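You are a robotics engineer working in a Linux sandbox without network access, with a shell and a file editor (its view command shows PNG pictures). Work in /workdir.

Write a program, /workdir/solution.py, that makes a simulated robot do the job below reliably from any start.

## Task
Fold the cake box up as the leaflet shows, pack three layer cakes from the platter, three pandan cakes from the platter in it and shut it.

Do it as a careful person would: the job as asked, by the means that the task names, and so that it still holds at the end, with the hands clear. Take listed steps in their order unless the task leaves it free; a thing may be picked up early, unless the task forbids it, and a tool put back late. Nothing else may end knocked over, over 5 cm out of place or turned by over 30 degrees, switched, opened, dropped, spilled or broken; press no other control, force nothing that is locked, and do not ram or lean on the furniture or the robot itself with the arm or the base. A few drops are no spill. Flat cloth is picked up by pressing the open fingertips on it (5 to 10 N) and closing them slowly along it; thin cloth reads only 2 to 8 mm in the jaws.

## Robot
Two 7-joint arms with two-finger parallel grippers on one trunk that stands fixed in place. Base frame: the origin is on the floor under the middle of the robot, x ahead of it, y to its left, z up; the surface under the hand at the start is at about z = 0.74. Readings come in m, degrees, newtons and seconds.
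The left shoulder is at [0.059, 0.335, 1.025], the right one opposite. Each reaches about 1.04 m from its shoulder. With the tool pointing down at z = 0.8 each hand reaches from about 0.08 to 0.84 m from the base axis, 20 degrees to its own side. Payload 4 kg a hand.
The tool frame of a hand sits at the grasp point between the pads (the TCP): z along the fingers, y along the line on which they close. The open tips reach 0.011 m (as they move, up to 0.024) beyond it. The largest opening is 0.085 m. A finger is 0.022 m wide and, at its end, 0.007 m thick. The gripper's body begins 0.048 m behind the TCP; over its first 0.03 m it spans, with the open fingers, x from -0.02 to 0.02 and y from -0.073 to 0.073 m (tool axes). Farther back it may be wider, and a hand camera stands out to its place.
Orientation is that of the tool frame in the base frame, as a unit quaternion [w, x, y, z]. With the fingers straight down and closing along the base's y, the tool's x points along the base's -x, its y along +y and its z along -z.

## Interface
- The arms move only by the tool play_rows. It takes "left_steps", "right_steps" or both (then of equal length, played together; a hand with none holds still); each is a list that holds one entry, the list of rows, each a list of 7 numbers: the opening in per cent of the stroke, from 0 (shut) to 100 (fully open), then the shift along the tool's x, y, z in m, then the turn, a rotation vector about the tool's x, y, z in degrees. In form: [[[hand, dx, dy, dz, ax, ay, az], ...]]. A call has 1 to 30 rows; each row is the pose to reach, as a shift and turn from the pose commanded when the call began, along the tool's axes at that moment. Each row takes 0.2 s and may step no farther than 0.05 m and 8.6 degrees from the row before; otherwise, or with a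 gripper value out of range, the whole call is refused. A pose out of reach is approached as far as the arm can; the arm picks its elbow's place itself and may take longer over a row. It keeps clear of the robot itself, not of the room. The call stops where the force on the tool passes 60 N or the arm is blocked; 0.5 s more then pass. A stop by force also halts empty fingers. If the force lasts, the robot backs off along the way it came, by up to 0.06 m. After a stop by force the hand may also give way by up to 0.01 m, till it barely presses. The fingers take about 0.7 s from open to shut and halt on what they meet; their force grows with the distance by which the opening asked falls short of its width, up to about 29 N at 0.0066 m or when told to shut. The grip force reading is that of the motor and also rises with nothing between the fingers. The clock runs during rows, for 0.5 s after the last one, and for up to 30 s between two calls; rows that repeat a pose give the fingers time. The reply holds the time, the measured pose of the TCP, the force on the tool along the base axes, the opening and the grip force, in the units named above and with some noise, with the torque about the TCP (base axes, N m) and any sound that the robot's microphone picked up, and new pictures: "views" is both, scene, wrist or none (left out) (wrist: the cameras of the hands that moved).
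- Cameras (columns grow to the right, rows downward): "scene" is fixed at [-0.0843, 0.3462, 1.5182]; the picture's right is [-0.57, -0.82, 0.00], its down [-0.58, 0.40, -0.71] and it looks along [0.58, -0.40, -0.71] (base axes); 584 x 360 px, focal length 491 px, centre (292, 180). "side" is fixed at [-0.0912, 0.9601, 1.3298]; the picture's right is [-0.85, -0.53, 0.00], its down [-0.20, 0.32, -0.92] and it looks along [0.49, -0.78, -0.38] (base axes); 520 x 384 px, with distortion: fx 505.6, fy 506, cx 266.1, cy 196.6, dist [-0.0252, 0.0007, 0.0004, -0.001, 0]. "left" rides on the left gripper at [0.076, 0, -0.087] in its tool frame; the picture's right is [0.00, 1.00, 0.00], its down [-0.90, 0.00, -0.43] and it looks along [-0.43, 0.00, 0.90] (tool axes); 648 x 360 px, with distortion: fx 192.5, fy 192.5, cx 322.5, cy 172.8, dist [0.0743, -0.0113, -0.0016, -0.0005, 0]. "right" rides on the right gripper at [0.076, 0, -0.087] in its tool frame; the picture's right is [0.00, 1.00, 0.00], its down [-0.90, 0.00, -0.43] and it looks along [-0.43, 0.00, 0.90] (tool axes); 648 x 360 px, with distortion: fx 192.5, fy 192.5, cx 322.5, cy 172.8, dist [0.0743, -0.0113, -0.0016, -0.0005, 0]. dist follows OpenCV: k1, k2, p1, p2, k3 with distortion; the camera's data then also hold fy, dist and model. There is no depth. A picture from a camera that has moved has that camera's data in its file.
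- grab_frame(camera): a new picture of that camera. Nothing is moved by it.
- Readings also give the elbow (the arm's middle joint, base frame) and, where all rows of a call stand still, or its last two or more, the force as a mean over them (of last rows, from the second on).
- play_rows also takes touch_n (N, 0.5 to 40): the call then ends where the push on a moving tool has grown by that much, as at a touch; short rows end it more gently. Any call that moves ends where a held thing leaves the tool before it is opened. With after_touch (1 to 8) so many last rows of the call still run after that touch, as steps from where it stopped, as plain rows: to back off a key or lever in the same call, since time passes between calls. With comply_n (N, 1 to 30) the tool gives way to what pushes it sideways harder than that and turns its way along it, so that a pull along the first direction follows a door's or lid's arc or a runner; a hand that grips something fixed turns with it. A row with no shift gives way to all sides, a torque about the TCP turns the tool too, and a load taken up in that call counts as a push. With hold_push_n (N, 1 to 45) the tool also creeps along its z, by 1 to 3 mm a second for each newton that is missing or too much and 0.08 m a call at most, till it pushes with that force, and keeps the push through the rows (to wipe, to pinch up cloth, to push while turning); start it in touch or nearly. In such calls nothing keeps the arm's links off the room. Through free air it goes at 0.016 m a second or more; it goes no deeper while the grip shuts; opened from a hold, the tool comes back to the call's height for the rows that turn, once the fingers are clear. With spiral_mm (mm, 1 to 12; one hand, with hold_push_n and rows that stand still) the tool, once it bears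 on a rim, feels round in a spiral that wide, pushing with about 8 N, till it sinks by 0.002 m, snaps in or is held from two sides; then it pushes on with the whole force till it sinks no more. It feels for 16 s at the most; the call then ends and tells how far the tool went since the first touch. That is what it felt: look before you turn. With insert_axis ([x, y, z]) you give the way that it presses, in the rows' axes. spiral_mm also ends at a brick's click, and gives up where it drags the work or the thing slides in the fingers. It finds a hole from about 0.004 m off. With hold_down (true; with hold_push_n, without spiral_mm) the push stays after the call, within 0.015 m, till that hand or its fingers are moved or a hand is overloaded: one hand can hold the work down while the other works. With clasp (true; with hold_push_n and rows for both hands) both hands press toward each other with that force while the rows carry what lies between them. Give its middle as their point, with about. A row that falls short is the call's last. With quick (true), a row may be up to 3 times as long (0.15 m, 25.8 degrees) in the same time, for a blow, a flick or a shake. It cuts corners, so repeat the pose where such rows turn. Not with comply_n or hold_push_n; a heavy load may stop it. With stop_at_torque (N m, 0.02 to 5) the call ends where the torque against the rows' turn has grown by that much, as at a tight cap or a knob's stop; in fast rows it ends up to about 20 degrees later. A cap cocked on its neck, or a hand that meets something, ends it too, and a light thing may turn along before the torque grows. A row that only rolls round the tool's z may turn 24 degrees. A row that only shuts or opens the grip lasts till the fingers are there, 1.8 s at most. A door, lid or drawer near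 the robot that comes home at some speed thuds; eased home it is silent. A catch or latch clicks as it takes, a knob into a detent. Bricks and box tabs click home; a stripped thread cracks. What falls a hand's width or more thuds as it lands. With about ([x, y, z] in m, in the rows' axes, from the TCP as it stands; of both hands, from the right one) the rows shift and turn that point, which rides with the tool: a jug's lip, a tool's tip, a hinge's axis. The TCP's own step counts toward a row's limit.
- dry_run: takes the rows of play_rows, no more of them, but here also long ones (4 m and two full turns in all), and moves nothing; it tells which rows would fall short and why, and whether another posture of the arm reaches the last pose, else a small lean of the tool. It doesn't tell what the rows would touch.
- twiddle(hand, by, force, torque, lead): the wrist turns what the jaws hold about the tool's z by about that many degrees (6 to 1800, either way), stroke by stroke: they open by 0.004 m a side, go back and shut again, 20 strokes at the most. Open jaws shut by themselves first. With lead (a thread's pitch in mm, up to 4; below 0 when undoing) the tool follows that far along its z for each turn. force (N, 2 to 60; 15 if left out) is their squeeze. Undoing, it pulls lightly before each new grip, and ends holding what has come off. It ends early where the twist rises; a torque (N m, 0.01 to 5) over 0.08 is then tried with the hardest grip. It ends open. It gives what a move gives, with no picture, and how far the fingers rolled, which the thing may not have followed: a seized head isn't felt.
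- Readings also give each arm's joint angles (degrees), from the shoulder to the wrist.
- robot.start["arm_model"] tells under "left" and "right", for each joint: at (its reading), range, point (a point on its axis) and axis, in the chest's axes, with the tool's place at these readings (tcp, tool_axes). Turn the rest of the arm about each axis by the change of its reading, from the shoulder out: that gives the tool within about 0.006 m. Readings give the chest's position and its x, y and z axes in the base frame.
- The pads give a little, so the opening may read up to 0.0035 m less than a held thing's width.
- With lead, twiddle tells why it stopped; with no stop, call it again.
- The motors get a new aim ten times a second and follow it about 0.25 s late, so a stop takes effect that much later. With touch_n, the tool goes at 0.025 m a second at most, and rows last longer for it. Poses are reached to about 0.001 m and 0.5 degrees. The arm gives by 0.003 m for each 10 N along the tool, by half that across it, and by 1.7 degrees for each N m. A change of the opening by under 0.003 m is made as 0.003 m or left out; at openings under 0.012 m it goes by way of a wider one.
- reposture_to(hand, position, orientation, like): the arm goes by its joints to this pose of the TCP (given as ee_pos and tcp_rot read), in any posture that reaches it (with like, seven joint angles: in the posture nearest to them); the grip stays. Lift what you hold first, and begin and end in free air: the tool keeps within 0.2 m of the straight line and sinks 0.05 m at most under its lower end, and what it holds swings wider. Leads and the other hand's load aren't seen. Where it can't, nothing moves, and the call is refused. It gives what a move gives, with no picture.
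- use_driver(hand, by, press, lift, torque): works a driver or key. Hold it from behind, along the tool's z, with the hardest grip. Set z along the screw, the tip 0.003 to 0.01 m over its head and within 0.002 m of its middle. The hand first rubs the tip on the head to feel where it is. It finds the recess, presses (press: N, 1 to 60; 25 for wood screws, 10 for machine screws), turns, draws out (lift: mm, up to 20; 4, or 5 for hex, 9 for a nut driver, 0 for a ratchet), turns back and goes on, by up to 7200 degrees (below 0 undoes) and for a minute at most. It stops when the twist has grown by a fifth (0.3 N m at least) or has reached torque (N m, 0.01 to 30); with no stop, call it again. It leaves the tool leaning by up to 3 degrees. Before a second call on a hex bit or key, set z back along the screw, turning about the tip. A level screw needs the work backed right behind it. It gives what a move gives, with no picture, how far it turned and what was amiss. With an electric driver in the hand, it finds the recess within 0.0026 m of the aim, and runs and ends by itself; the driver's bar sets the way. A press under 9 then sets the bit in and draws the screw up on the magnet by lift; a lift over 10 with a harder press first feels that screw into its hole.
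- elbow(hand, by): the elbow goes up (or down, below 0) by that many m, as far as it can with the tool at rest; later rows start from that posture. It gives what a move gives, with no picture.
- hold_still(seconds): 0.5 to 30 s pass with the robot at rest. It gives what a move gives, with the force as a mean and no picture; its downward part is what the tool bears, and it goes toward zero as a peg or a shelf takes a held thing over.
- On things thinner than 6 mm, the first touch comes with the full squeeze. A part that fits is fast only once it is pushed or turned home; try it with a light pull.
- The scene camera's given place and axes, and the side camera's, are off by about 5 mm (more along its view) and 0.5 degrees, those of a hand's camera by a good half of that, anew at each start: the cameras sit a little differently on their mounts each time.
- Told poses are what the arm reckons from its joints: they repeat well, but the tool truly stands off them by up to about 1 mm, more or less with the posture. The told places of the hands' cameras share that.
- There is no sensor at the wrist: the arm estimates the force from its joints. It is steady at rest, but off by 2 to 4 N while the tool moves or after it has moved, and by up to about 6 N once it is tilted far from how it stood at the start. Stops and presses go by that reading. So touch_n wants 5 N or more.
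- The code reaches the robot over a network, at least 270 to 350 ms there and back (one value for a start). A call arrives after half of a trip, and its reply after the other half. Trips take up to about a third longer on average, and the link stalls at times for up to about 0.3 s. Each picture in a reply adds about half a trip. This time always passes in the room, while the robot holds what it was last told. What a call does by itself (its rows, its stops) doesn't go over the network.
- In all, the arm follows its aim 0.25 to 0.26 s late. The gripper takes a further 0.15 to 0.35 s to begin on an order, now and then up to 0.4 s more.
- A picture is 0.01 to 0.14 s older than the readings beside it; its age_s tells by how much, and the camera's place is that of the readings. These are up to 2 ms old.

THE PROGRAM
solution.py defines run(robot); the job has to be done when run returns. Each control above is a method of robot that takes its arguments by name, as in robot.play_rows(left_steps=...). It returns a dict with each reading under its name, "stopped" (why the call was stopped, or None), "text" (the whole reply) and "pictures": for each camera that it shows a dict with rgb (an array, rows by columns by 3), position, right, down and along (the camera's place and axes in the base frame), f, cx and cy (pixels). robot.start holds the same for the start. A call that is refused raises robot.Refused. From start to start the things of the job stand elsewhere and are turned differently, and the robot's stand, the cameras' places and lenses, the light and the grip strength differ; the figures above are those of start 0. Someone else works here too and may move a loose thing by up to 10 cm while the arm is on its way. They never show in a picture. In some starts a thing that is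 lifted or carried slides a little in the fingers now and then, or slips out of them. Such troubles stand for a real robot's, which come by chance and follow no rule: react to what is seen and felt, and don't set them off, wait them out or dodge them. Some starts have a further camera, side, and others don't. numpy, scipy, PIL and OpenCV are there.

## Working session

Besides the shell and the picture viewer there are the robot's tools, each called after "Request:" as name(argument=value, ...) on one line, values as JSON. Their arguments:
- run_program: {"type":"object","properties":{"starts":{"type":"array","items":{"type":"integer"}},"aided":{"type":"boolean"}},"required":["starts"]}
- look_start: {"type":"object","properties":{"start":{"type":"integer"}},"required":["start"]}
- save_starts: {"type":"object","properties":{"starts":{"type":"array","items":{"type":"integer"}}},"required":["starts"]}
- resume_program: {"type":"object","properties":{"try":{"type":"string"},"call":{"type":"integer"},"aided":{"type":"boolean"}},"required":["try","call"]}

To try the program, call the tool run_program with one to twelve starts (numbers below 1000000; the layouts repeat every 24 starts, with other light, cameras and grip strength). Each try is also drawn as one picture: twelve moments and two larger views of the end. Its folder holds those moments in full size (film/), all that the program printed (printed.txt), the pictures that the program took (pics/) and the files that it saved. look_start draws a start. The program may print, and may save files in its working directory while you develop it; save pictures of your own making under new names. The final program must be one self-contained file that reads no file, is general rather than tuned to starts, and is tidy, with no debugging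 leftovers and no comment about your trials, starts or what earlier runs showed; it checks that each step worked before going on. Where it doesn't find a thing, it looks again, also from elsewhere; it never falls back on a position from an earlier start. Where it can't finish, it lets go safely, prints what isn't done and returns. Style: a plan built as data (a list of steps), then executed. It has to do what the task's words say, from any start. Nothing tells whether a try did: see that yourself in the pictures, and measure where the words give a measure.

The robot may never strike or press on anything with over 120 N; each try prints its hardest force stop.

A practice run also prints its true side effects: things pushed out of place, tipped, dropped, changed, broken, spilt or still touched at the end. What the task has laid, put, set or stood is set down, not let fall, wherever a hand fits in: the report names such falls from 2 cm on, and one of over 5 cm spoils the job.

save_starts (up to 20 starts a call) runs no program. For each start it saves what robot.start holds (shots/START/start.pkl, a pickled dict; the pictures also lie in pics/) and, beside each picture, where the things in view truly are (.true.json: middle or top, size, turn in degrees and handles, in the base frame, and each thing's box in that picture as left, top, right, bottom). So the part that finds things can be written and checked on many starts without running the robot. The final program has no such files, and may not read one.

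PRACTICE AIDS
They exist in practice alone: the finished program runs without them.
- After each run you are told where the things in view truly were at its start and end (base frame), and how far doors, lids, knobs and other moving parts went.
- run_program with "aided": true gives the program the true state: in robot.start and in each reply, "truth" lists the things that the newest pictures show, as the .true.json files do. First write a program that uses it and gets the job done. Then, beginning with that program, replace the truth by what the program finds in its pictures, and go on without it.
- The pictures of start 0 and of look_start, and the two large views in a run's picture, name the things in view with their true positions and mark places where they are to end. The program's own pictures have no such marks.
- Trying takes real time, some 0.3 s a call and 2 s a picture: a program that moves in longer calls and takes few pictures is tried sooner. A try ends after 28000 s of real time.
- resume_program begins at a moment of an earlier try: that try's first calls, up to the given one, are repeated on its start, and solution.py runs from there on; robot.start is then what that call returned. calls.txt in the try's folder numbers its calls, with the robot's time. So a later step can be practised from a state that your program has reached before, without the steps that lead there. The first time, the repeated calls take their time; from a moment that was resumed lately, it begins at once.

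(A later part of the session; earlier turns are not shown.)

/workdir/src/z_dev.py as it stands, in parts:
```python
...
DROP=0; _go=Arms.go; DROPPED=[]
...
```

```bash
cd /workdir; cat > dl.sh <<'E'
#!/bin/bash
cd /workdir; grep -E "^##|DROP|LOST|stopped|short|draw_clear|turn_over|thud|g[3-9]\.|g[0-9][0-9]" $(ls -d runs/$(printf %03d $1)_start${2:-*} | tail -1)/log.txt | grep -v "left the tool" | sed -E 's/\(-?[0-2] -?[0-2] 1 -?[01] t0\)//; s/array//; s/ +/ /g' | cut -c1-150
E
chmod +x dl.sh; ./dl.sh 70
```

```text
## pack layer cake 1
DROP at y -151
26 LOST layer (42, 30, 22) 0 yaw 56 fit 0.98 at [ -57. -151.] room 28 ('err', ([ 2., 3., -19.]), 'tilt', 12)
## pack layer cake 2
DROP at y -120
## pack layer cake 3
103 close_on:1113 cake[ 4. -2. -63.] t0 w37.5 g0.0 stopped in row 2 (left hand): the force on the tool changed by as much as was asked; the commanded 
116 close_on:1113 cake[ 3. -2. -63.] t0 w37.2 g0.2 stopped in row 1 (left hand): the force on the tool changed by as much as was asked; the commanded 
128 close_on:1113 cake[ 2. -4. -63.] t0 w37.2 g0.2 stopped in row 1 (left hand): the force on the tool changed by as much as was asked; the commanded 
141 close_on:1113 cake[ 2. -2. -63.] t0 w36.9 g0.0 stopped in row 1 (left hand): the force on the tool changed by as much as was asked; the commanded 
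154 close_on:1113 cake[ 2. 0. -63.] t0 w37.5 g0.1 stopped in row 1 (left hand): the force on the tool changed by as much as was asked; the commanded p
```

```bash
cd /workdir && ls && wc -l src/*.py && cat mk.sh mkd.sh dl.sh
```

```text
dl.sh
e1.py
e_drop.py
e_slip.py
e_sq.py
fit.py
geo.py
kin.py
lay.py
ld.py
lg.sh
lib0.py
lib1.py
lib1_048.py
mk.sh
mkd.sh
mke.sh
mock.py
mock2.py
pics
rect.py
runs
shots
sm.py
solution.py
src
src_056
src_064
src_065
src_068
st.py
st_038.py
st_043.py
st_048.py
start0
v
vis
  303 src/a_base.py
  153 src/b_cakes.py
   55 src/b_eyes.py
  275 src/b_model.py
   35 src/b_truth.py
  479 src/c_steps.py
  314 src/d_plan.py
   89 src/z_dev.py
 1703 total
#!/bin/bash
# usage: mk.sh final | mk.sh dev FROM UPTO
cd /workdir; cat src/a_base.py src/b_model.py src/b_cakes.py src/b_eyes.py src/c_steps.py src/d_plan.py > solution.py
if [ "$1" = dev ]; then cat src/z_dev.py >> solution.py; echo "FROM='$2'; UPTO='$3'" >> solution.py; fi
#!/bin/bash
cd /workdir; ./mk.sh dev "pack layer cake 1" "${2:-pack pandan cake 3}"; cat v/state6.txt v/pre6.txt >> solution.py; echo "DROP=$1" >> solution.py; python3 -c "import solution"
#!/bin/bash
cd /workdir; grep -E "^##|DROP|LOST|stopped|short|draw_clear|turn_over|thud|g[3-9]\.|g[0-9][0-9]" $(ls -d runs/$(printf %03d $1)_start${2:-*} | tail -1)/log.txt | grep -v "left the tool" | sed -E 's/\(-?[0-2] -?[0-2] 1 -?[01] t0\)//; s/array//; s/ +/ /g' | cut -c1-150
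```

```bash
cd /workdir && cat src/a_base.py
```

```text
"""Fold the cake box, pack three layer cakes and three pandan cakes into it and shut it.

Poses on the box are given in its own frame, in mm: the origin lies on the table under the middle of
the floor, x points to the right side wall, y to the lid and z up.
"""
import re
from collections import namedtuple
from contextlib import suppress
from functools import partial
from itertools import chain

import cv2
import numpy as np
from scipy.spatial.transform import Rotation

HANDS = ('left', 'right')
TABLE = 0.74
STROKE = 85.0


class Trouble(Exception):
    """A step could not be carried through."""


# ---------------------------------------------------------------- geometry

def cos(degrees):
    return np.cos(np.radians(degrees))


def sin(degrees):
    return np.sin(np.radians(degrees))


def wrap(degrees, period=360):
    return (degrees + period / 2) % period - period / 2


def unit(v):
    v = np.asarray(v, float)
    return v / np.linalg.norm(v)


def turn(axis, degrees):
    return Rotation.from_rotvec(unit(axis) * degrees, degrees=True).as_matrix()


def tool_axes(lean, cam):
    """Tool pointing down, its body leaning by (x, y) degrees and its camera on the side cam."""
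    z = -unit([*np.tan(np.radians(lean)), 1])
    x = np.array([*cam, 0.0])
    x = unit(x - z * (x @ z))
    return np.stack([x, np.cross(z, x), z], 1)


def tip_reach(width):
    """How far the fingertips reach beyond the TCP (m) at this opening (mm)."""
    return np.sqrt(0.05715 ** 2 - (width / 2000 - 0.0049) ** 2) - 0.0326 + 0.0006 * width / STROKE


Pose = namedtuple('Pose', 'p R width push', defaults=(None,))


class Frame:
    """A place and heading on the table."""

    def __init__(self, x, y, yaw):
        self.x, self.y, self.yaw = x, y, yaw
        self.origin = np.array([x, y, TABLE])
        self.R = turn((0, 0, 1), yaw)

    def point(self, mm):
        return self.origin + np.asarray(mm, float) @ self.R.T / 1000

    def local(self, point):
        return (np.asarray(point) - self.origin) @ self.R * 1000

    def off(self, other):
        """Distance (mm) and turn (degrees) to another frame."""
        return np.linalg.norm(self.origin - other.origin) * 1000, abs(wrap(self.yaw - other.yaw))

    def pose(self, point, lean=(0, 0), cam=(1, 0), width=0, spot=(0, 0), push=None):
        """Pose that puts the spot (tool x, y) of the fingertips on point and pushes there (N)."""
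        R = self.R @ tool_axes(lean, cam)
        p = self.point(point) - R @ [spot[0] / 1000, spot[1] / 1000, tip_reach(width)]
        return Pose(p, R, width, None if push is None else self.R @ np.asarray(push, float))

    def poke(self, point, toward, lean, cam, push=None):
        """Pose that puts the corner of the shut fingers that is foremost along toward on point."""
        corners = np.array([(a * u, b * v, w) for u, v, w in ((11, 7, 0), (8, 13.5, -5.5))
                            for a in (1, -1) for b in (1, -1)]) @ tool_axes(lean, cam).T
        reach = corners @ np.asarray(toward, float)
        corner = corners[reach > reach.max() - 0.3].mean(0)
        return self.pose(np.asarray(point) - corner, lean, cam, push=push)


def raised(pose, mm):
    return Pose(pose.p + [0, 0, mm / 1000], pose.R, pose.width)


# ---------------------------------------------------------------- arms

JOINT_STIFFNESS = np.array([940.0] * 4 + [350.0] * 3)
GREATEST_OFFSET, GREATEST_HOLD_OFFSET = 0.028, 0.034
TWIST_MIDDLE = {'left': -50, 'right': 60}
EASY_POSTURE = {'left': [0, 22, -28, 84, 10, 78, 150], 'right': [-8, 22, -35, 84, 12, 80, 148]}
SHOULDER = {'left': np.array([0.059, 0.335, 1.025]), 'right': np.array([0.059, -0.335, 1.025])}


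def stretch(hand, pose):
    """Distance from the shoulder to the wrist; the arm spans 0.26 to 0.72 m."""
    return np.linalg.norm(pose.p - 0.31 * pose.R[:, 2] - SHOULDER[hand])


def within_reach(hand, pose):
    """The pose, drawn toward the shoulder if the arm would be at full stretch."""
    inward = unit((SHOULDER[hand] - pose.p) * (1, 1, 0))
    while stretch(hand, pose) > 0.69:
        pose = pose._replace(p=pose.p + 0.005 * inward)
    return pose


def swing_twist(hand, R):
    """An orientation as its lean and its turn about the vertical, within the wrist's range."""
    axis = np.cross([0, 0, 1], -R[:, 2])
    size = np.linalg.norm(axis)
    swing = axis / max(size, 1e-9) * np.degrees(np.arctan2(size, -R[2, 2]))
    x = Rotation.from_rotvec(-swing, degrees=True).apply(R[:, 0])
    twist = np.degrees(np.arctan2(x[1], x[0]))
    return np.array([swing[0], swing[1], TWIST_MIDDLE[hand] + wrap(twist - TWIST_MIDDLE[hand])])


def from_swing_twist(a):
    swing = Rotation.from_rotvec([a[0], a[1], 0], degrees=True).as_matrix()
    return swing @ turn((0, 0, 1), a[2]) @ np.diag([1.0, -1, -1])


def hand_balls(pose):
    """Balls (centres, radii) that cover a gripper, its camera and the wrist."""
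    half, tip = pose.width / 2, tip_reach(pose.width) * 1000
    balls = [(0, 0, -85, 38), (0, 0, -125, 42), (0, 0, -170, 47), (0, 0, -220, 47), (0, 0, -270, 50),
             (0, 0, -310, 60), (-46, 0, -88, 24), (78, 0, -95, 27)]
    for s in (1, -1):
        balls += [(0, s * (half + 5), tip - 9, 11), (0, s * (half + 5), tip - 27, 11),
                  (0, s * (half + 18), tip - 48, 17), (0, s * (50 + half / 5), -62, 17)]
    balls = np.array(balls) / 1000
    return pose.p + balls[:, :3] @ pose.R.T, balls[:, 3]


def hand_gap(left, right):
    (a, ra), (b, rb) = hand_balls(left), hand_balls(right)
    return (np.linalg.norm(a[:, None] - b[None], axis=2) - ra[:, None] - rb[None]).min()


class Arms:
    """Moves the hands through poses in the base frame."""

    def __init__(self, robot):
        self.robot = robot
        self.reply = robot.start
        self.model = robot.start['arm_model']
        self.aim = {h: self.measured(h) for h in HANDS}
        self.clicks = 0

    def measured(self, hand):
        w, x, y, z = self.reply[hand + '_tcp_rot']
        return Pose(np.array(self.reply[hand + '_ee_pos'], float), Rotation.from_quat([x, y, z, w]).as_matrix(),
                    min(self.reply[hand + '_width'] * 1000, STROKE))

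    def tip(self, hand):
        pose = self.measured(hand)
        return pose.p + pose.R[:, 2] * tip_reach(pose.width)

    def force(self, hand):
        return np.array(self.reply[hand + '_wrist_force'], float)

    def give(self, hand, force, R):
        """Shift and turn by which the arm yields when its fingertips exert this force."""
        model = self.model[hand]
        change = np.radians(np.array(self.reply[hand + '_joint angles']) - model['at'])
        Q, t, points, axes = np.eye(3), np.zeros(3), [], []
        for axis, point, angle in zip(np.array(model['axis']), np.array(model['point']), change):
            points.append(Q @ point + t)
            axes.append(Q @ axis)
            step = Rotation.from_rotvec(axis * angle).as_matrix()
            t, Q = t + Q @ (point - step @ point), Q @ step
        J = np.vstack([np.cross(axes, Q @ model['tcp'] + t - np.array(points)).T, np.array(axes).T])
        yielded = J @ (J.T @ np.r_[force, np.cross(R[:, 2] * 0.02, force)] / JOINT_STIFFNESS)
        yielded[:3] += R[:, 2] * (R[:, 2] @ force) * 0.0003
        return yielded

    def command(self, hand, pose):
        """The pose to ask for, so that the arm stands at pose while it exerts pose.push."""
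        if pose.push is None:
            return pose
        d = self.give(hand, pose.push, pose.R)
        d *= min(1, GREATEST_OFFSET / max(np.linalg.norm(d[:3]), 1e-9))
        return Pose(pose.p + d[:3], Rotation.from_rotvec(d[3:]).as_matrix() @ pose.R, pose.width)

    def path(self, ways, step, spin):
        """Both hands' poses row by row, along their lists of waypoints."""
        at, rows = dict(self.aim), []
        for k in range(max(map(len, ways.values()))):
            to = {h: way[min(k, len(way) - 1)] for h, way in ways.items()}
            ends = {h: (swing_twist(h, at[h].R), swing_twist(h, to[h].R)) for h in to}
            count = max(max(np.linalg.norm(to[h].p - at[h].p) * 1000 / step,
                            (np.linalg.norm((b - a)[:2]) + abs(b - a)[2]) / spin) for h, (a, b) in ends.items())
            count = max(1, int(np.ceil(count - 1e-6)))
            for s in np.arange(1, count + 1) / count:
                rows.append({**at, **{h: Pose(at[h].p + (to[h].p - at[h].p) * s, from_swing_twist(a + (b - a) * s),
                                              to[h].width) for h, (a, b) in ends.items()}})
            at.update(to)
        return rows

    def rows(self, hand, poses):
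        aim = self.aim[hand]
        return [[[float(v) for v in (pose.width / STROKE * 100, *(aim.R.T @ (pose.p - aim.p)),
                                     *Rotation.from_matrix(aim.R.T @ pose.R).as_rotvec(degrees=True))]
                 for pose in poses]]

    def go(self, step=45, spin=8, feel=False, **ways):
        """Move one hand or both through waypoints, by at most step (mm) and spin (degrees) a row.

        With feel, the move is one that should meet nothing, and it ends at a touch.
        """
        ways = {h: [self.command(h, w) for w in (way if isinstance(way, list) else [way])] for h, way in ways.items()}
        rows = self.path(ways, step, spin)
        if min(hand_gap(**row) for row in rows) < min(0, hand_gap(**self.aim)) - 0.010:
            raise Trouble('the hands would touch')
        while rows:
            count = 1
            while count < min(30, len(rows)) and all(np.trace(self.aim[h].R.T @ rows[count][h].R) > -0.7 for h in ways):
                count += 1
            steps = {h + '_steps': self.rows(h, [row[h] for row in rows[:count]]) for h in ways}
            self.reply = self.robot.play_rows(**steps, **({'touch_n': 12} if feel else {}))
            self.clicks += str(self.reply.get('heard')).count('click')
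            self.aim.update(rows[count - 1])
            why = self.reply['stopped']
            if why:
                self.settle(*HANDS)
                if 'left the tool' not in why:
                    raise Trouble(why)
                row = re.search(r'row (\d+)', why)
                rest = rows[(int(row.group(1)) if row else count) - 1:]
                rows, count = self.path({h: [r[h] for r in rest] for h in HANDS}, step, spin), 0
                ways = dict.fromkeys(HANDS)
            rows = rows[count:]
        for h in ways:
            short = re.search(h + r' hand out of reach.*short by ([\d.]+) m', self.reply['text'])
            if short and float(short.group(1)) > 0.012 or \
                    np.linalg.norm(self.measured(h).p - self.aim[h].p) > GREATEST_OFFSET + 0.008:
                self.settle(h)
                raise Trouble(f'the {h} hand fell short')

    def travel(self, **goals):
        """Go through free air, one hand after the other where they would come close otherwise."""
        routes = [{h: [goal] for h, goal in goals.items()}]
        routes += [{h: [goal if h == first else self.aim[h], goal] for h, goal in goals.items()} for first in goals]
        gaps = [min(min(hand_gap(**row) for row in self.path(route, 45, 8)), 0.02) for route in routes]
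        self.go(**routes[int(np.argmax(gaps))])

    def bear(self, hand, force, rise=0, keep=False):
        """Push with force under the robot's own force control, rising by so many mm meanwhile."""
        aim = self.aim[hand]
        shift = self.give(hand, force, aim.R)[:3]
        share = min(1, GREATEST_HOLD_OFFSET / np.linalg.norm(shift))
        force, shift = force * share, shift * share
        poses = [aim] * 7 + [raised(aim, mm) for mm in np.arange(2, rise + 1, 2)]
        self.reply = self.robot.play_rows(**{hand + '_steps': self.rows(hand, poses)}, hold_down=keep,
                                          hold_push_n=float(force @ unit(shift)),
                                          insert_axis=[float(v) for v in aim.R.T @ unit(shift)])
        self.aim[hand] = aim._replace(p=self.measured(hand).p + shift)
        if self.reply['stopped']:
            self.settle(hand)
            raise Trouble(self.reply['stopped'])

    def settle(self, *hands):
        """Take the poses in which unloaded hands stand as their aims."""
        for hand in hands:
            self.aim[hand] = self.measured(hand)._replace(width=self.aim[hand].width)

    def astray(self, hand):
        aim, pose = self.aim[hand], self.measured(hand)
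        return np.linalg.norm(pose.p - aim.p) > 0.0025 or np.trace(aim.R.T @ pose.R) < 1 + 2 * cos(0.9)

    def grip(self, hand):
        return self.reply[hand + '_gripper_force']

    def unwind(self, hand, pose):
        """Go to a pose in free air, in the posture from which the arm reaches all of the work."""
        x, y, z, w = Rotation.from_matrix(pose.R).as_quat()
        try:
            self.reply = self.robot.reposture_to(hand=hand, position=[float(v) for v in pose.p],
                                                 orientation=[float(v) for v in (w, x, y, z)], like=EASY_POSTURE[hand])
        except self.robot.Refused as refusal:
            raise Trouble(str(refusal))
        self.aim[hand] = self.measured(hand)

    def tidy_elbows(self):
        """Raise an elbow that has swung out toward the room."""
        for hand in HANDS:
            if abs(self.reply[hand + '_elbow'][1]) > 0.5 and self.reply[hand + '_elbow'][2] < 1.36:
                self.reply = self.robot.elbow(hand=hand, by=0.3)
```

```bash
cd /workdir && cat src/b_model.py src/b_cakes.py src/b_eyes.py
```

```text
# ---------------------------------------------------------------- the box as the cameras see it

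Panel = namedtuple('Panel', 'name parent outline')
CARD = 3.0
LEAST_BOX_FIT = 0.18


def both_halves(*points):
    return [*points, *[(-x, y) for x, y in reversed(points)]]


def right_and_left(name, parent, *outline):
    return [Panel(name.format(side), parent.format(side), [(s * x, y) for x, y in outline])
            for side, s in (('right', 1), ('left', -1))]


# Outlines in the flat blank; each begins and ends at the crease to its parent.
PANELS = [
    Panel('floor', None, both_halves((91.5, -76.5), (91.5, 76.5))),
    *right_and_left('{} side', 'floor', (91.5, -73), (140.5, -73), (140.5, 73), (91.5, 73)),
    *right_and_left('{} front ear', '{} side', (94.5, -73), (94.5, -132), (127.5, -132), (138.5, -113), (138.5, -73)),
    *right_and_left('{} back ear', '{} side', (94.5, 73), (94.5, 129.5), (127.5, 129.5), (138.5, 110), (138.5, 73)),
    Panel('front wall', 'floor', both_halves((92.5, -76.5), (92.5, -125.3))),
    Panel('wall top', 'front wall', both_halves((88.5, -125.3), (88.5, -132.3))),
    Panel('inner wall', 'wall top', both_halves((88.5, -132.3), (85.5, -178), (67, -178), (67, -181), (35, -181), (35, -178))),
    Panel('back wall', 'floor', both_halves((91, 76.5), (91, 125.3))),
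    Panel('lid', 'back wall', both_halves((87.3, 125.3), (87.3, 268.5))),
    *right_and_left('{} wing', 'lid', (87.3, 132), (96, 134.5), (106, 141), (118, 155), (128.3, 176), (128.3, 246), (87.3, 261)),
    Panel('flap', 'lid', both_halves((82.5, 268.5), (71.5, 308.5))),
]
NAMES = [panel.name for panel in PANELS]

# A state holds the box's x, y (mm) and yaw, each panel's fold, and the errors in each hand camera's told place:
# a shift (mm) and a turn (degrees) on its mount, and the arm's shift in the base frame.
JOINT = {name: 2 + i for i, name in enumerate(NAMES)}
MOUNT = {'left': slice(17, 26), 'right': slice(26, 35)}
MOUNT_SPREAD = np.repeat([2.7, 0.3, 1.0], 3)


class Blank:
    """The panels' hinges, a map of the flat blank, and spots along all edges."""
    CORNER = np.array([-150, -190])

    def __init__(self):
        self.map = np.full((510, 300), -1, np.int8)
        self.hinges, spots = [], []
        for i, panel in enumerate(PANELS):
            outline = np.array(panel.outline, float)
            cv2.fillPoly(self.map, [np.int32((outline - self.CORNER - 0.5) * 8)], i, shift=3)
            for a, b in zip(np.roll(outline, 1, axis=0), outline):
                along = unit(b - a)
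                out = np.array([along[1], -along[0]])
                out *= -np.sign(cv2.pointPolygonTest(np.float32(outline), tuple((a + b) / 2 + out), True))
                if len(self.hinges) == i:
                    self.hinges.append((np.r_[a, 0], np.cross([0, 0, 1], [*out, 0])))
                    if panel.parent:
                        continue
                count = int(np.linalg.norm(b - a) / 9)
                spots += [(i, *(a + (b - a) * (k + 0.5) / count), 0, *along, 0, *out, 0) for k in range(count)]
        spots = np.float32(spots)
        self.owner, self.spot, self.along, self.out = np.int32(spots[:, 0]), spots[:, 1:4], spots[:, 4:7], spots[:, 7:]
        beside = self.panel_at(*(self.spot + 1.2 * self.out)[:, :2].T)
        child = [j > 0 and PANELS[j].parent == NAMES[i] for i, j in zip(self.owner, beside)]
        self.joined = np.where(child, beside, self.owner)
        self.cut = ~np.array(child)
        self.sense = np.cross(self.along, self.out)[:, 2]

    def panel_at(self, x, y):
        rows, columns = self.map.shape
        return self.map[np.clip(y - self.CORNER[1], 0, rows - 1).astype(int),
                        np.clip(x - self.CORNER[0], 0, columns - 1).astype(int)]

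    def frames(self, states):
        """Rotations and shifts (mm) that take each panel from the flat blank into the base frame."""
        def rotations(axis, degrees):
            return Rotation.from_rotvec(np.outer(degrees, axis), degrees=True).as_matrix()
        R = [rotations((0, 0, 1), states[:, 2])]
        t = [np.c_[states[:, :2], np.full(len(states), TABLE * 1000 + CARD / 2)]]
        for panel, (point, axis) in zip(PANELS[1:], self.hinges[1:]):
            j = NAMES.index(panel.parent)
            R.append(R[j] @ rotations(axis, states[:, JOINT[panel.name]]))
            t.append(t[j] + (R[j] - R[-1]) @ point)
        return np.float32(R), np.float32(t)

    def placed(self, R, vectors):
        """Vectors of the spots, turned with their panels."""
        return np.concatenate([vectors[self.owner == i] @ R[i].transpose(0, 2, 1) for i in range(len(PANELS))], 1)

    def hidden(self, R, t, eye, points):
        """Whether another panel lies between the eye and each of the spots."""
        hidden = np.zeros(points.shape[:2], bool)
        for i in range(len(PANELS)):
            p, e = (points - t[i][:, None]) @ R[i], (eye - t[i])[:, None] @ R[i]
            share = p[..., 2] / (p[..., 2] - e[..., 2] + 1e-6)
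            crossing = self.panel_at(*[p[..., k] + share * (e[..., k] - p[..., k]) for k in (0, 1)])
            hidden |= (crossing == i) & (share > 0.002) & (share < 1) & (self.owner != i) & (self.joined != i)
        return hidden

    def edges(self, states, eye):
        """The spots in each of the states, a step along the edge from each, and how plainly they show."""
        R, t = self.frames(states)
        points = self.placed(R, self.spot) + t[self.owner].transpose(1, 0, 2)
        face, next_face = (R[panels, :, :, 2].transpose(1, 0, 2) for panels in (self.owner, self.joined))
        sight = (eye - points) / np.linalg.norm(eye - points, axis=-1, keepdims=True)
        facing, cut_facing = (sight * face).sum(-1), (sight * self.placed(R, self.out)).sum(-1)
        inside = np.tanh(6 * np.minimum(facing, (sight * next_face).sum(-1)))
        rim = CARD / 2 * inside * np.where(self.cut, np.clip(0.7 - 2 * cut_facing, 0, 1) / 2, 0.8).astype('f4')
        points += (face + next_face) * rim[..., None]
        along = self.placed(R, self.along) * (np.where(facing > 0, 1, -1) * self.sense).astype('f4')[..., None]
        weight = np.where(self.cut, 1, np.clip(np.abs(states[:, 2 + self.joined]) / 40 - 1, 0, 0.7))
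        return points, along, weight * ~self.hidden(R, t, eye, points)


BLANK = Blank()


class View:
    """A picture from a hand's camera."""

    def __init__(self, hand, picture):
        self.hand, self.picture = hand, picture
        self.eye = np.float32(picture['position']) * 1000
        self.axes = np.float32([picture[k] for k in ('right', 'down', 'along')])
        self.rgb = picture['rgb'].astype(np.float32) + 8
        grey = self.rgb.mean(2)
        dark = np.uint8(grey < 8 + 0.22 * np.percentile(grey, 80))
        self.open = 1 - cv2.dilate(cv2.morphologyEx(dark, cv2.MORPH_OPEN, np.ones((7, 7))), np.ones((7, 7)))
        self.layers = {}

    def project(self, points, mount):
        """Pixels of points (mm), given the errors in the camera's told place."""
        axes = np.float32(self.axes.T @ Rotation.from_rotvec(mount[..., 3:6], degrees=True).as_matrix())
        c = (points - np.float32(self.eye + mount[..., None, 6:])) @ axes - np.float32(mount[..., None, :3])
        depth = np.maximum(c[..., 2], 0.4 * np.sqrt(c[..., 0] ** 2 + c[..., 1] ** 2) + 1e-3)
        x, y = c[..., 0] / depth, c[..., 1] / depth
        k1, k2, p1, p2, k3 = map(float, self.picture.get('dist', [0] * 5))
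        r = x * x + y * y
        gain = 1 + r * (k1 + r * (k2 + r * k3)) + 2 * p1 * y + 2 * p2 * x
        f, cx, cy = (float(self.picture[k]) for k in ('f', 'cx', 'cy'))
        return np.stack([f * (x * gain + p2 * r) + cx, float(self.picture.get('fy', f)) * (y * gain + p1 * r) + cy], -1)

    def sample(self, image, pixels):
        flat = np.float32(pixels).reshape(-1, pixels.shape[-2], 2)
        return cv2.remap(image, flat, None, cv2.INTER_LINEAR).reshape(pixels.shape[:-1] + image.shape[2:])

    def outline(self, points, along, weight, mount):
        """Pixels, outward normals and weights of edge spots."""
        pixels = self.project(points, mount)
        dx, dy = np.moveaxis(self.project(points + along, mount) - pixels, -1, 0)
        normals = np.stack([dy, -dx], -1) / np.sqrt(dx * dx + dy * dy + 1e-9)[..., None]
        return pixels, normals, weight * self.sample(self.open, pixels)

    def edges(self, states):
        return self.outline(*BLANK.edges(states, self.eye), states[:, MOUNT[self.hand]])

    def response(self, pixels, normals, scale):
        """How much each place looks like an edge of card: a change of tint or shade, or a dark line."""
        if scale not in self.layers:
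            red, _, blue = np.log(cv2.GaussianBlur(self.rgb, (0, 0), scale * 1.2)).transpose(2, 0, 1)
            light, around = (np.log(cv2.GaussianBlur(self.rgb.mean(2), (0, 0), scale * blur)) for blur in (0.7, 3))
            self.layers[scale] = np.dstack([light - around, red - blue])
        inner, middle, outer = (self.sample(self.layers[scale], pixels + k * scale * normals) for k in (-2, 0, 2))
        tint = (inner[..., 1] - outer[..., 1]) / 0.18
        line = (np.minimum(inner[..., 0], outer[..., 0]) - middle[..., 0]) / 0.16
        shade = np.abs(inner[..., 0] - outer[..., 0]) / 0.17
        return np.maximum(np.maximum(tint, line), np.tanh(shade) * 0.9 / scale)

    def evidence(self, pixels, normals, weight, scale):
        """For each spot, how far the picture speaks for (+) or against (-) an edge there."""
        return weight * (np.tanh(1.3 * self.response(pixels, normals, scale)) - 0.4)


def evidence(views, states, scale=1):
    return sum(view.evidence(*view.edges(states), scale) for view in views).sum(1)


def search(views, state, reach, swing, scale):
    """The state, moved to the best place within reach (mm) and swing (degrees)."""
    def steps(limit, size):
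        return np.arange(-(limit // size), limit // size + 1) * size
    shifts = np.float32([(x, y, 0) for x in steps(reach, 4 * scale) for y in steps(reach, 4 * scale)])
    turns, middle = steps(swing, 1.5 * scale), np.float32([*state[:2], 0])
    score = np.zeros((len(turns), len(shifts)))
    for view in views:
        points, along, weight = (a[0] for a in BLANK.edges(state[None], view.eye))
        used = np.flatnonzero(weight)[::1 + scale // 3]
        for k, angle in enumerate(turns):
            R = np.float32(turn((0, 0, 1), angle).T)
            moved = (points[used] - middle) @ R + middle + shifts[:, None]
            outline = view.outline(moved, along[used] @ R, weight[used], state[MOUNT[view.hand]])
            score[k] += view.evidence(*outline, scale).sum(1)
    k, j = np.unravel_index(score.argmax(), score.shape)
    return np.r_[state[:3] + (*shifts[j, :2], turns[k]), state[3:]]


def refine(views, state, spread, reaches=(4, 3, 2)):
    """Least squares on the nearest edges; spread tells how far each number of the state may be off."""
    free, start, state = np.flatnonzero(spread), state, state.copy()
    for reach in reaches:
        trials = state + np.vstack([0 * state, 0.2 * np.eye(len(state))[free]])
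        offsets, rows = np.float32(np.arange(-reach, reach + 0.1, 0.25)), []
        for view in views:
            pixels, normals, weight = view.edges(trials)
            response = view.response(pixels[0] + offsets[:, None, None] * normals[0], normals[0], 1)
            best = (response * np.exp(-(offsets[:, None] / reach) ** 2 / 4)).argmax(0)
            trust = weight[0] * np.clip(response.max(0) - 0.35, 0, 0.6) * (np.abs(offsets[best]) < reach)
            rows.append(np.c_[((pixels[1:] - pixels[0]) * normals[0]).sum(-1).T / 0.2, offsets[best], trust])
        rows = np.vstack(rows)
        J, miss, trust = rows[:, :-2], rows[:, -2], rows[:, -1]
        change = np.zeros(len(free))
        for tolerance in (reach, reach / 2, 1, 0.7):
            A = J.T * (trust / (1 + ((miss - J @ change) / tolerance) ** 2))
            change = np.linalg.solve(A @ J + np.diag(spread[free] ** -2.0), A @ miss + (start - state)[free] / spread[free] ** 2)
        state[free] += change
    return state


def with_folds(state, folds):
    """The state, and copies of it for each set of the given folds."""
    states = np.tile(state, (1 + len(next(iter(folds.values()))), 1))
    for name, angles in folds.items():
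        states[1:, JOINT[name]] = angles
    return states


def ways_to_stand(panel):
    """The folds that a panel may have, together with those of the panels that are hinged in line with it."""
    if panel == 'inner wall':
        rolled = np.arange(0, 181, 2)
        top = np.interp(rolled, (0, 110, 180), (0, 12, 90))
        return {'wall top': top, 'inner wall': rolled - top}
    if panel == 'rolled wall':
        wall, rolled = np.mgrid[0:91:5, 84:181:6].reshape(2, -1)
        top = np.interp(rolled, (0, 110, 180), (0, 12, 90))
        return {'front wall': wall, 'wall top': top, 'inner wall': rolled - top}
    if panel == 'lid':
        wall, lid = np.mgrid[0:91:6, 0:100:2].reshape(2, -1)
        return {'back wall': wall, 'lid': lid}
    return {panel: np.arange(-60 if panel.endswith('ear') else 0, 120, 2)}


def refold(views, state, panels, scale):
    """The state, with these panels standing as suits the pictures best."""
    for panel in panels:
        states = with_folds(state, ways_to_stand(panel))
        state = states[evidence(views, states, scale).argmax()]
    return state


def spread(place, panels=(), mounts=0):
    """How far the numbers of a state may be off."""
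    folds = np.zeros(len(PANELS) - 1)
    for panel in panels:
        folds[[NAMES.index(name) - 1 for name in ways_to_stand(panel)]] = 3
    return np.r_[place, place, place / 3, folds, mounts * np.tile(MOUNT_SPREAD, 2)]


def track(views, state, panels):
    """The state that the pictures show, if the box is about where it was and only these panels have moved."""
    state = search(views, refold(views, state, panels, 2), 16, 6, 2)
    state = refine(views, state, spread(10, panels))
    state = refold(views, state, panels, 1)
    return refine(views, state, spread(10, panels), (3, 2, 2))


def locate(views, state, panels=(), reach=112):
    """The same, if the box may lie elsewhere."""
    found = np.array([track(views, start, panels) for start in (state, search(views, state, reach, 30, 4))])
    return found[evidence(views, found).argmax()]


def quality(views, state):
    return evidence(views, state[None])[0] / (sum(view.edges(state[None])[2].sum() for view in views) + 20)


# ---------------------------------------------------------------- the cakes as the cameras see them

CAKE_SIZE = {'layer': (42, 30, 22), 'pandan': (40, 40, 21)}
PLATTER_FLOOR = 4
LEAST_CAKE_FIT, SURE_CAKE_FIT, LEAST_STRAY_FIT = 0.3, 0.62, 0.5

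# A cake may be spun about its own axis and tilted, top first, toward the x of its place; size is the room it then takes.
Cake = namedtuple('Cake', 'kind at fit size spin tilt', defaults=(0, 0))
POSTURES = {'layer': [(CAKE_SIZE['layer'], 0, 0), ((22, 42, 30), 90, 90), ((22, 30, 42), 0, 90)],
            'pandan': [(CAKE_SIZE['pandan'], 0, 0), ((26, 40, 38), 0, 73), (CAKE_SIZE['pandan'], 0, 180)]}


def grid(*axes):
    return np.stack(np.meshgrid(*axes, indexing='ij'), -1).reshape(-1, len(axes))


def ring(radius, count):
    angles = np.arange(count) * 360 / count
    return radius * np.stack([cos(angles), sin(angles)], 1)


def contour(at, length, width, rounded=False):
    """Points round a thing on the table."""
    points = ring(1, 120)
    if not rounded:
        points /= np.abs(points).max(1, keepdims=True)
    return at.point(np.c_[points * (length / 2, width / 2), np.zeros(len(points))])


def sketch(cake, spots, sights):
    """Where a cake shows its strong colour along lines of sight through spots, which are given from its middle."""
    sides = ring(1, 4 if cake.kind == 'layer' else 12)
    planes = [(0, 0, s, CAKE_SIZE[cake.kind][2] / 2) for s in (1, -1)]
    if cake.kind == 'layer':
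        planes += [(*side, 0, np.abs(side) @ CAKE_SIZE['layer'][:2] / 2) for side in sides]
    else:
        planes += [(*side, slope, radius) for side in sides for slope, radius in ((0, 19.7), (-0.3, 18))]
    planes = np.array(planes).T
    R = cake.at.R @ turn((0, 1, 0), cake.tilt) @ turn((0, 0, 1), cake.spin)
    rate = sights @ R @ planes[:3] + 1e-9
    reach = (planes[3] - spots @ R @ planes[:3]) / rate
    enter, leave = np.where(rate < 0, reach, -np.inf).max(1), np.where(rate > 0, reach, np.inf).min(1)
    x, y, z = ((spots + enter[:, None] * sights) @ R).T
    coloured = (z + 11.01) // (22.02 / 7) % 2 == 0 if cake.kind == 'layer' else (z < 4.5) | (np.hypot(x, y) < 5.5)
    return coloured & (enter < leave)


class CakeFinder:
    """Finds cakes that stand foot mm above the table; a place is an x, y (mm) and a yaw."""

    def __init__(self, view, mount, foot=PLATTER_FLOOR):
        self.view, self.mount, self.foot = view, mount, foot
        red, green, blue = np.log(cv2.GaussianBlur(view.rgb, (0, 0), 0.8)).transpose(2, 0, 1)
        self.colours = np.dstack([red - green, red, green - blue, view.open]).astype('f4')
        self.usual = np.median(self.colours[view.open > 0], axis=0)

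    def colour(self, xy, height):
        """Redness, brightness, yellowness and whether the view is open, at a height above the cakes' feet."""
        z = np.broadcast_to(TABLE * 1000 + self.foot + height, xy.shape[:-1])
        pixels = self.view.project(np.float32(np.concatenate([xy, z[..., None]], -1)), self.mount)
        return np.moveaxis(self.view.sample(self.colours, pixels), -1, 0)

    def layer(self, places):
        """How well a red block with a bright top fits each of the places."""
        length, width, height = CAKE_SIZE['layer']
        sides = [(s * length / 2 + 1j * y, s) for s in (1, -1) for y in (-10, -3, 3, 10)] \
            + [(x + 1j * s * width / 2, 1j * s) for s in (1, -1) for x in (-16, -8, 0, 8, 16)]
        rim, out = (np.outer(np.exp(1j * np.radians(places[:, 2])), a)[..., None].view(float) for a in np.array(sides).T)
        rim = rim + places[:, None, :2]
        side = ((self.view.eye[:2] - rim) * out).sum(-1) / (self.view.eye[2] - TABLE * 1000 - self.foot) * height
        inner, outer = (self.colour(rim + k * out, np.where(side > 0, 0, height)) for k in (-2, 2))
        top, beside = (self.colour(rim + k * out, height) for k in (-2, 2))
        outline = np.tanh((inner[0] - outer[0]) / 0.3) * inner[3] * outer[3]
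        brink = np.clip(side / 8, 0, 0.5) * np.tanh((top[1] - beside[1]) / 0.4) * top[3] * beside[3]
        dark = np.clip((top[1].max(1, keepdims=True) - top[1] - 0.3) / 0.3, 0, 1) * top[3]
        return (outline + brink - dark).mean(1)

    def pandan(self, places):
        """How well a green leaf on a plain, bright disc fits each of the places."""
        height = CAKE_SIZE['pandan'][2]
        leaf = self.colour(places[:, None, :2] + np.vstack([ring(1.5, 6), ring(4, 8), ring(6.5, 8)]), height)
        disc = self.colour(places[:, None, :2] + np.vstack([ring(12.5, 12), ring(16, 14)]), height)
        (least_red, least_light), (most_red, most_light) = np.percentile(disc[:2], (12, 88), axis=2)
        plain = np.clip(2 - (most_light - least_light) / 0.25, 0, 1) * np.clip(2 - (most_red - least_red) / 0.08, 0, 1)
        bright = np.clip(2 + (least_light - self.usual[1]) / 0.2, 0, 1) * np.clip(2 + (least_red - self.usual[0]) / 0.1, 0, 1)
        return 5 * (disc[0].mean(1) - leaf[0].mean(1)) * plain * bright

    def find(self, kind, middle=(480, 50), reach=330):
        """The cakes of a kind within reach (mm) of middle (x, y), the best fits first."""
        score, steps = getattr(self, kind), np.arange(-reach, reach + 1, 3.0)
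        xy = middle + grid(steps, steps).reshape(len(steps), -1, 2)
        redness, _, _, seen = self.colour(xy, CAKE_SIZE[kind][2])
        redness = (redness - self.usual[0]) * (seen > 0.9)
        xy = xy[cv2.blur(np.minimum(redness, 0.3), (13, 13)) > 0.07 if kind == 'layer' else redness < -0.08]
        yaws = np.arange(0, 180, 12) if kind == 'layer' else [0]
        places = np.c_[np.repeat(xy, len(yaws), 0), np.tile(yaws, len(xy))]
        scores = np.concatenate([score(places[k:k + 5000]) for k in range(0, len(places), 5000)] + [[]])
        near, found = np.arange(-3, 3.1, 0.75), []
        while len(scores) and scores.max() > LEAST_CAKE_FIT and len(found) < 18:
            best = places[scores.argmax()] + grid(near, near, near * 2.5 if kind == 'layer' else [0])
            fine = score(best)
            place = np.average(best, 0, np.exp((fine - fine.max()) / 0.01))
            found.append(Cake(kind, Frame(*place[:2] / 1000, place[2]), fine.max(), CAKE_SIZE[kind]))
            apart = (places[:, :2] - place[:2]) @ turn((0, 0, 1), place[2])[:2, :2]
            scores[(np.abs(apart) < (36, 29)).all(1)] = 0
        return found

    def cakes(self):
        return [cake for kind in CAKE_SIZE for cake in self.find(kind)]

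    def tint(self, kind, middle, reach, height, known):
        """A map round middle, a mm to a pixel, of a kind's strong colour, without the cakes that are known."""
        steps = np.arange(-reach, reach + 1.0)
        points = middle.origin + grid(steps, steps, [0]).reshape(len(steps), -1, 3) / 1000
        redness, _, yellowness, _ = self.colour(points[..., :2] * 1000, height)
        greenness = yellowness - redness - (self.usual[2] - self.usual[0])
        tint = np.clip((greenness * (-1 if kind == 'layer' else 1) - 0.25) / 0.5, 0, 1)
        for cake in known:
            tint *= (np.abs(cake.at.local(points)[..., :2]) > np.divide(cake.size[:2], 2) + 4).any(-1)
        return np.float32(tint)

    def blots(self, kind, middle, known, reach=170):
        """The places round middle that show a kind's colour and no known cake, the nearest first."""
        blots = cv2.morphologyEx(np.uint8(self.tint(kind, middle, reach, 20, known) > 0.3), cv2.MORPH_CLOSE, np.ones((7, 7)))
        _, _, sizes, centres = cv2.connectedComponentsWithStats(cv2.morphologyEx(blots, cv2.MORPH_OPEN, np.ones((5, 5))))
        shifts = centres[1:][sizes[1:, cv2.CC_STAT_AREA] > (250 if kind == 'layer' else 30), ::-1] - reach
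        return [Frame(*middle.origin[:2] + shift / 1000, 0) for shift in sorted(shifts, key=np.linalg.norm)]

    def stray(self, kind, near, known):
        """The cake near a place, in the posture that suits the picture best."""
        steps, cakes = np.arange(-32, 33.0), []
        spots = grid(steps, steps, [0])
        for size, spin, tilt in POSTURES[kind]:
            seen = self.tint(kind, near, 56, size[2] / 2, known)
            sights = near.point((0, 0, self.foot + size[2] / 2)) * 1000 + spots - self.view.eye
            for yaw in range(0, 360 if kind == 'pandan' else 180, 4 if kind == 'layer' or tilt % 180 else 360):
                cake = Cake(kind, Frame(0, 0, yaw), 0, size, spin, tilt)
                expected = cv2.GaussianBlur(np.float32(sketch(cake, spots, sights)).reshape(len(steps), -1), (0, 0), 1)
                _, fit, _, (y, x) = cv2.minMaxLoc(cv2.matchTemplate(seen, expected, cv2.TM_CCOEFF_NORMED))
                cakes.append(cake._replace(at=Frame(near.x + (x - 24) / 1000, near.y + (y - 24) / 1000, yaw), fit=fit))
        return max(cakes, key=lambda cake: cake.fit)

    def shows(self, cake):
        """Whether the view of a cake's place is open."""
        return self.colour(cake.at.origin[:2] * 1000 + ring(26, 16), np.tile((0, 22), 8))[3].min() > 0.5

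    def held(self, kind, at):
        """Whether the top of a cake, in the hand's shade, fills the place."""
        spots = grid(np.linspace(-1, 1, 15), np.linspace(-1, 1, 11), [0]) * ((18, 12, 0) if kind == 'layer' else (14, 8, 0))
        least, usual = np.percentile(self.colour(at.point(spots)[:, :2] * 1000, CAKE_SIZE[kind][2])[0], (4, 50))
        return usual - self.usual[0] > 0.1 if kind == 'layer' else usual - least > 0.15


class Eyes:
    """Keeps track of the box through the hands' cameras."""

    def __init__(self, robot):
        self.robot = robot
        self.state = np.zeros(MOUNT['right'].stop)

    def view(self, hand):
        return View(hand, self.robot.grab_frame(camera=hand)['pictures'][hand])

    def views(self, hands=HANDS):
        return [self.view(hand) for hand in hands]

    def box(self):
        return Frame(*self.state[:2] / 1000, self.state[2])

    def angles(self):
        """Each panel's fold; that of the inner wall is counted from the front wall."""
        angles = {name: self.state[JOINT[name]] for name in NAMES[1:]}
        angles['inner wall'] += angles['wall top']
        return angles

    def expecting(self, box):
        return np.r_[box.x * 1000, box.y * 1000, box.yaw, self.state[3:]]

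    def find_blank(self, views, around):
        """Search the table around a place for the flat blank, however it is turned."""
        state = search(views, search(views, self.expecting(around), 220, 180, 5), 24, 9, 2)
        state = refine(views, state, spread(20, mounts=1), (5, 4, 3, 2))
        self.state[:3] = state[:3]
        return quality(views, state) > LEAST_BOX_FIT

    def calibrate(self, views):
        """Find the errors in the cameras' told places from views of the blank with the wrists turned."""
        self.state = refine(views, self.state, spread(20, mounts=1), (6, 5, 4, 3, 2, 2))

    def find_box(self, views, box, panels, reach):
        """Find the box within reach (mm) of where it is expected, and the folds of these panels."""
        state = locate(views, self.expecting(box), panels, reach)
        found = quality(views, state) > LEAST_BOX_FIT
        if found:
            self.state = state
        return found

    def box_has_moved(self, views, box):
        expected = self.expecting(box)
        found = locate(views, expected)
        before, now = evidence(views, np.array([expected, found]))
        return np.hypot(*(found - expected)[:2]) > 10 and now > before + 15

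    def cake_finder(self, view, foot=PLATTER_FLOOR):
        """The left arm's own shift is left in, as that arm both sees and takes the cakes."""
        return CakeFinder(view, self.state[MOUNT['left']] * np.repeat([1, 1, 0], 3), foot)
```

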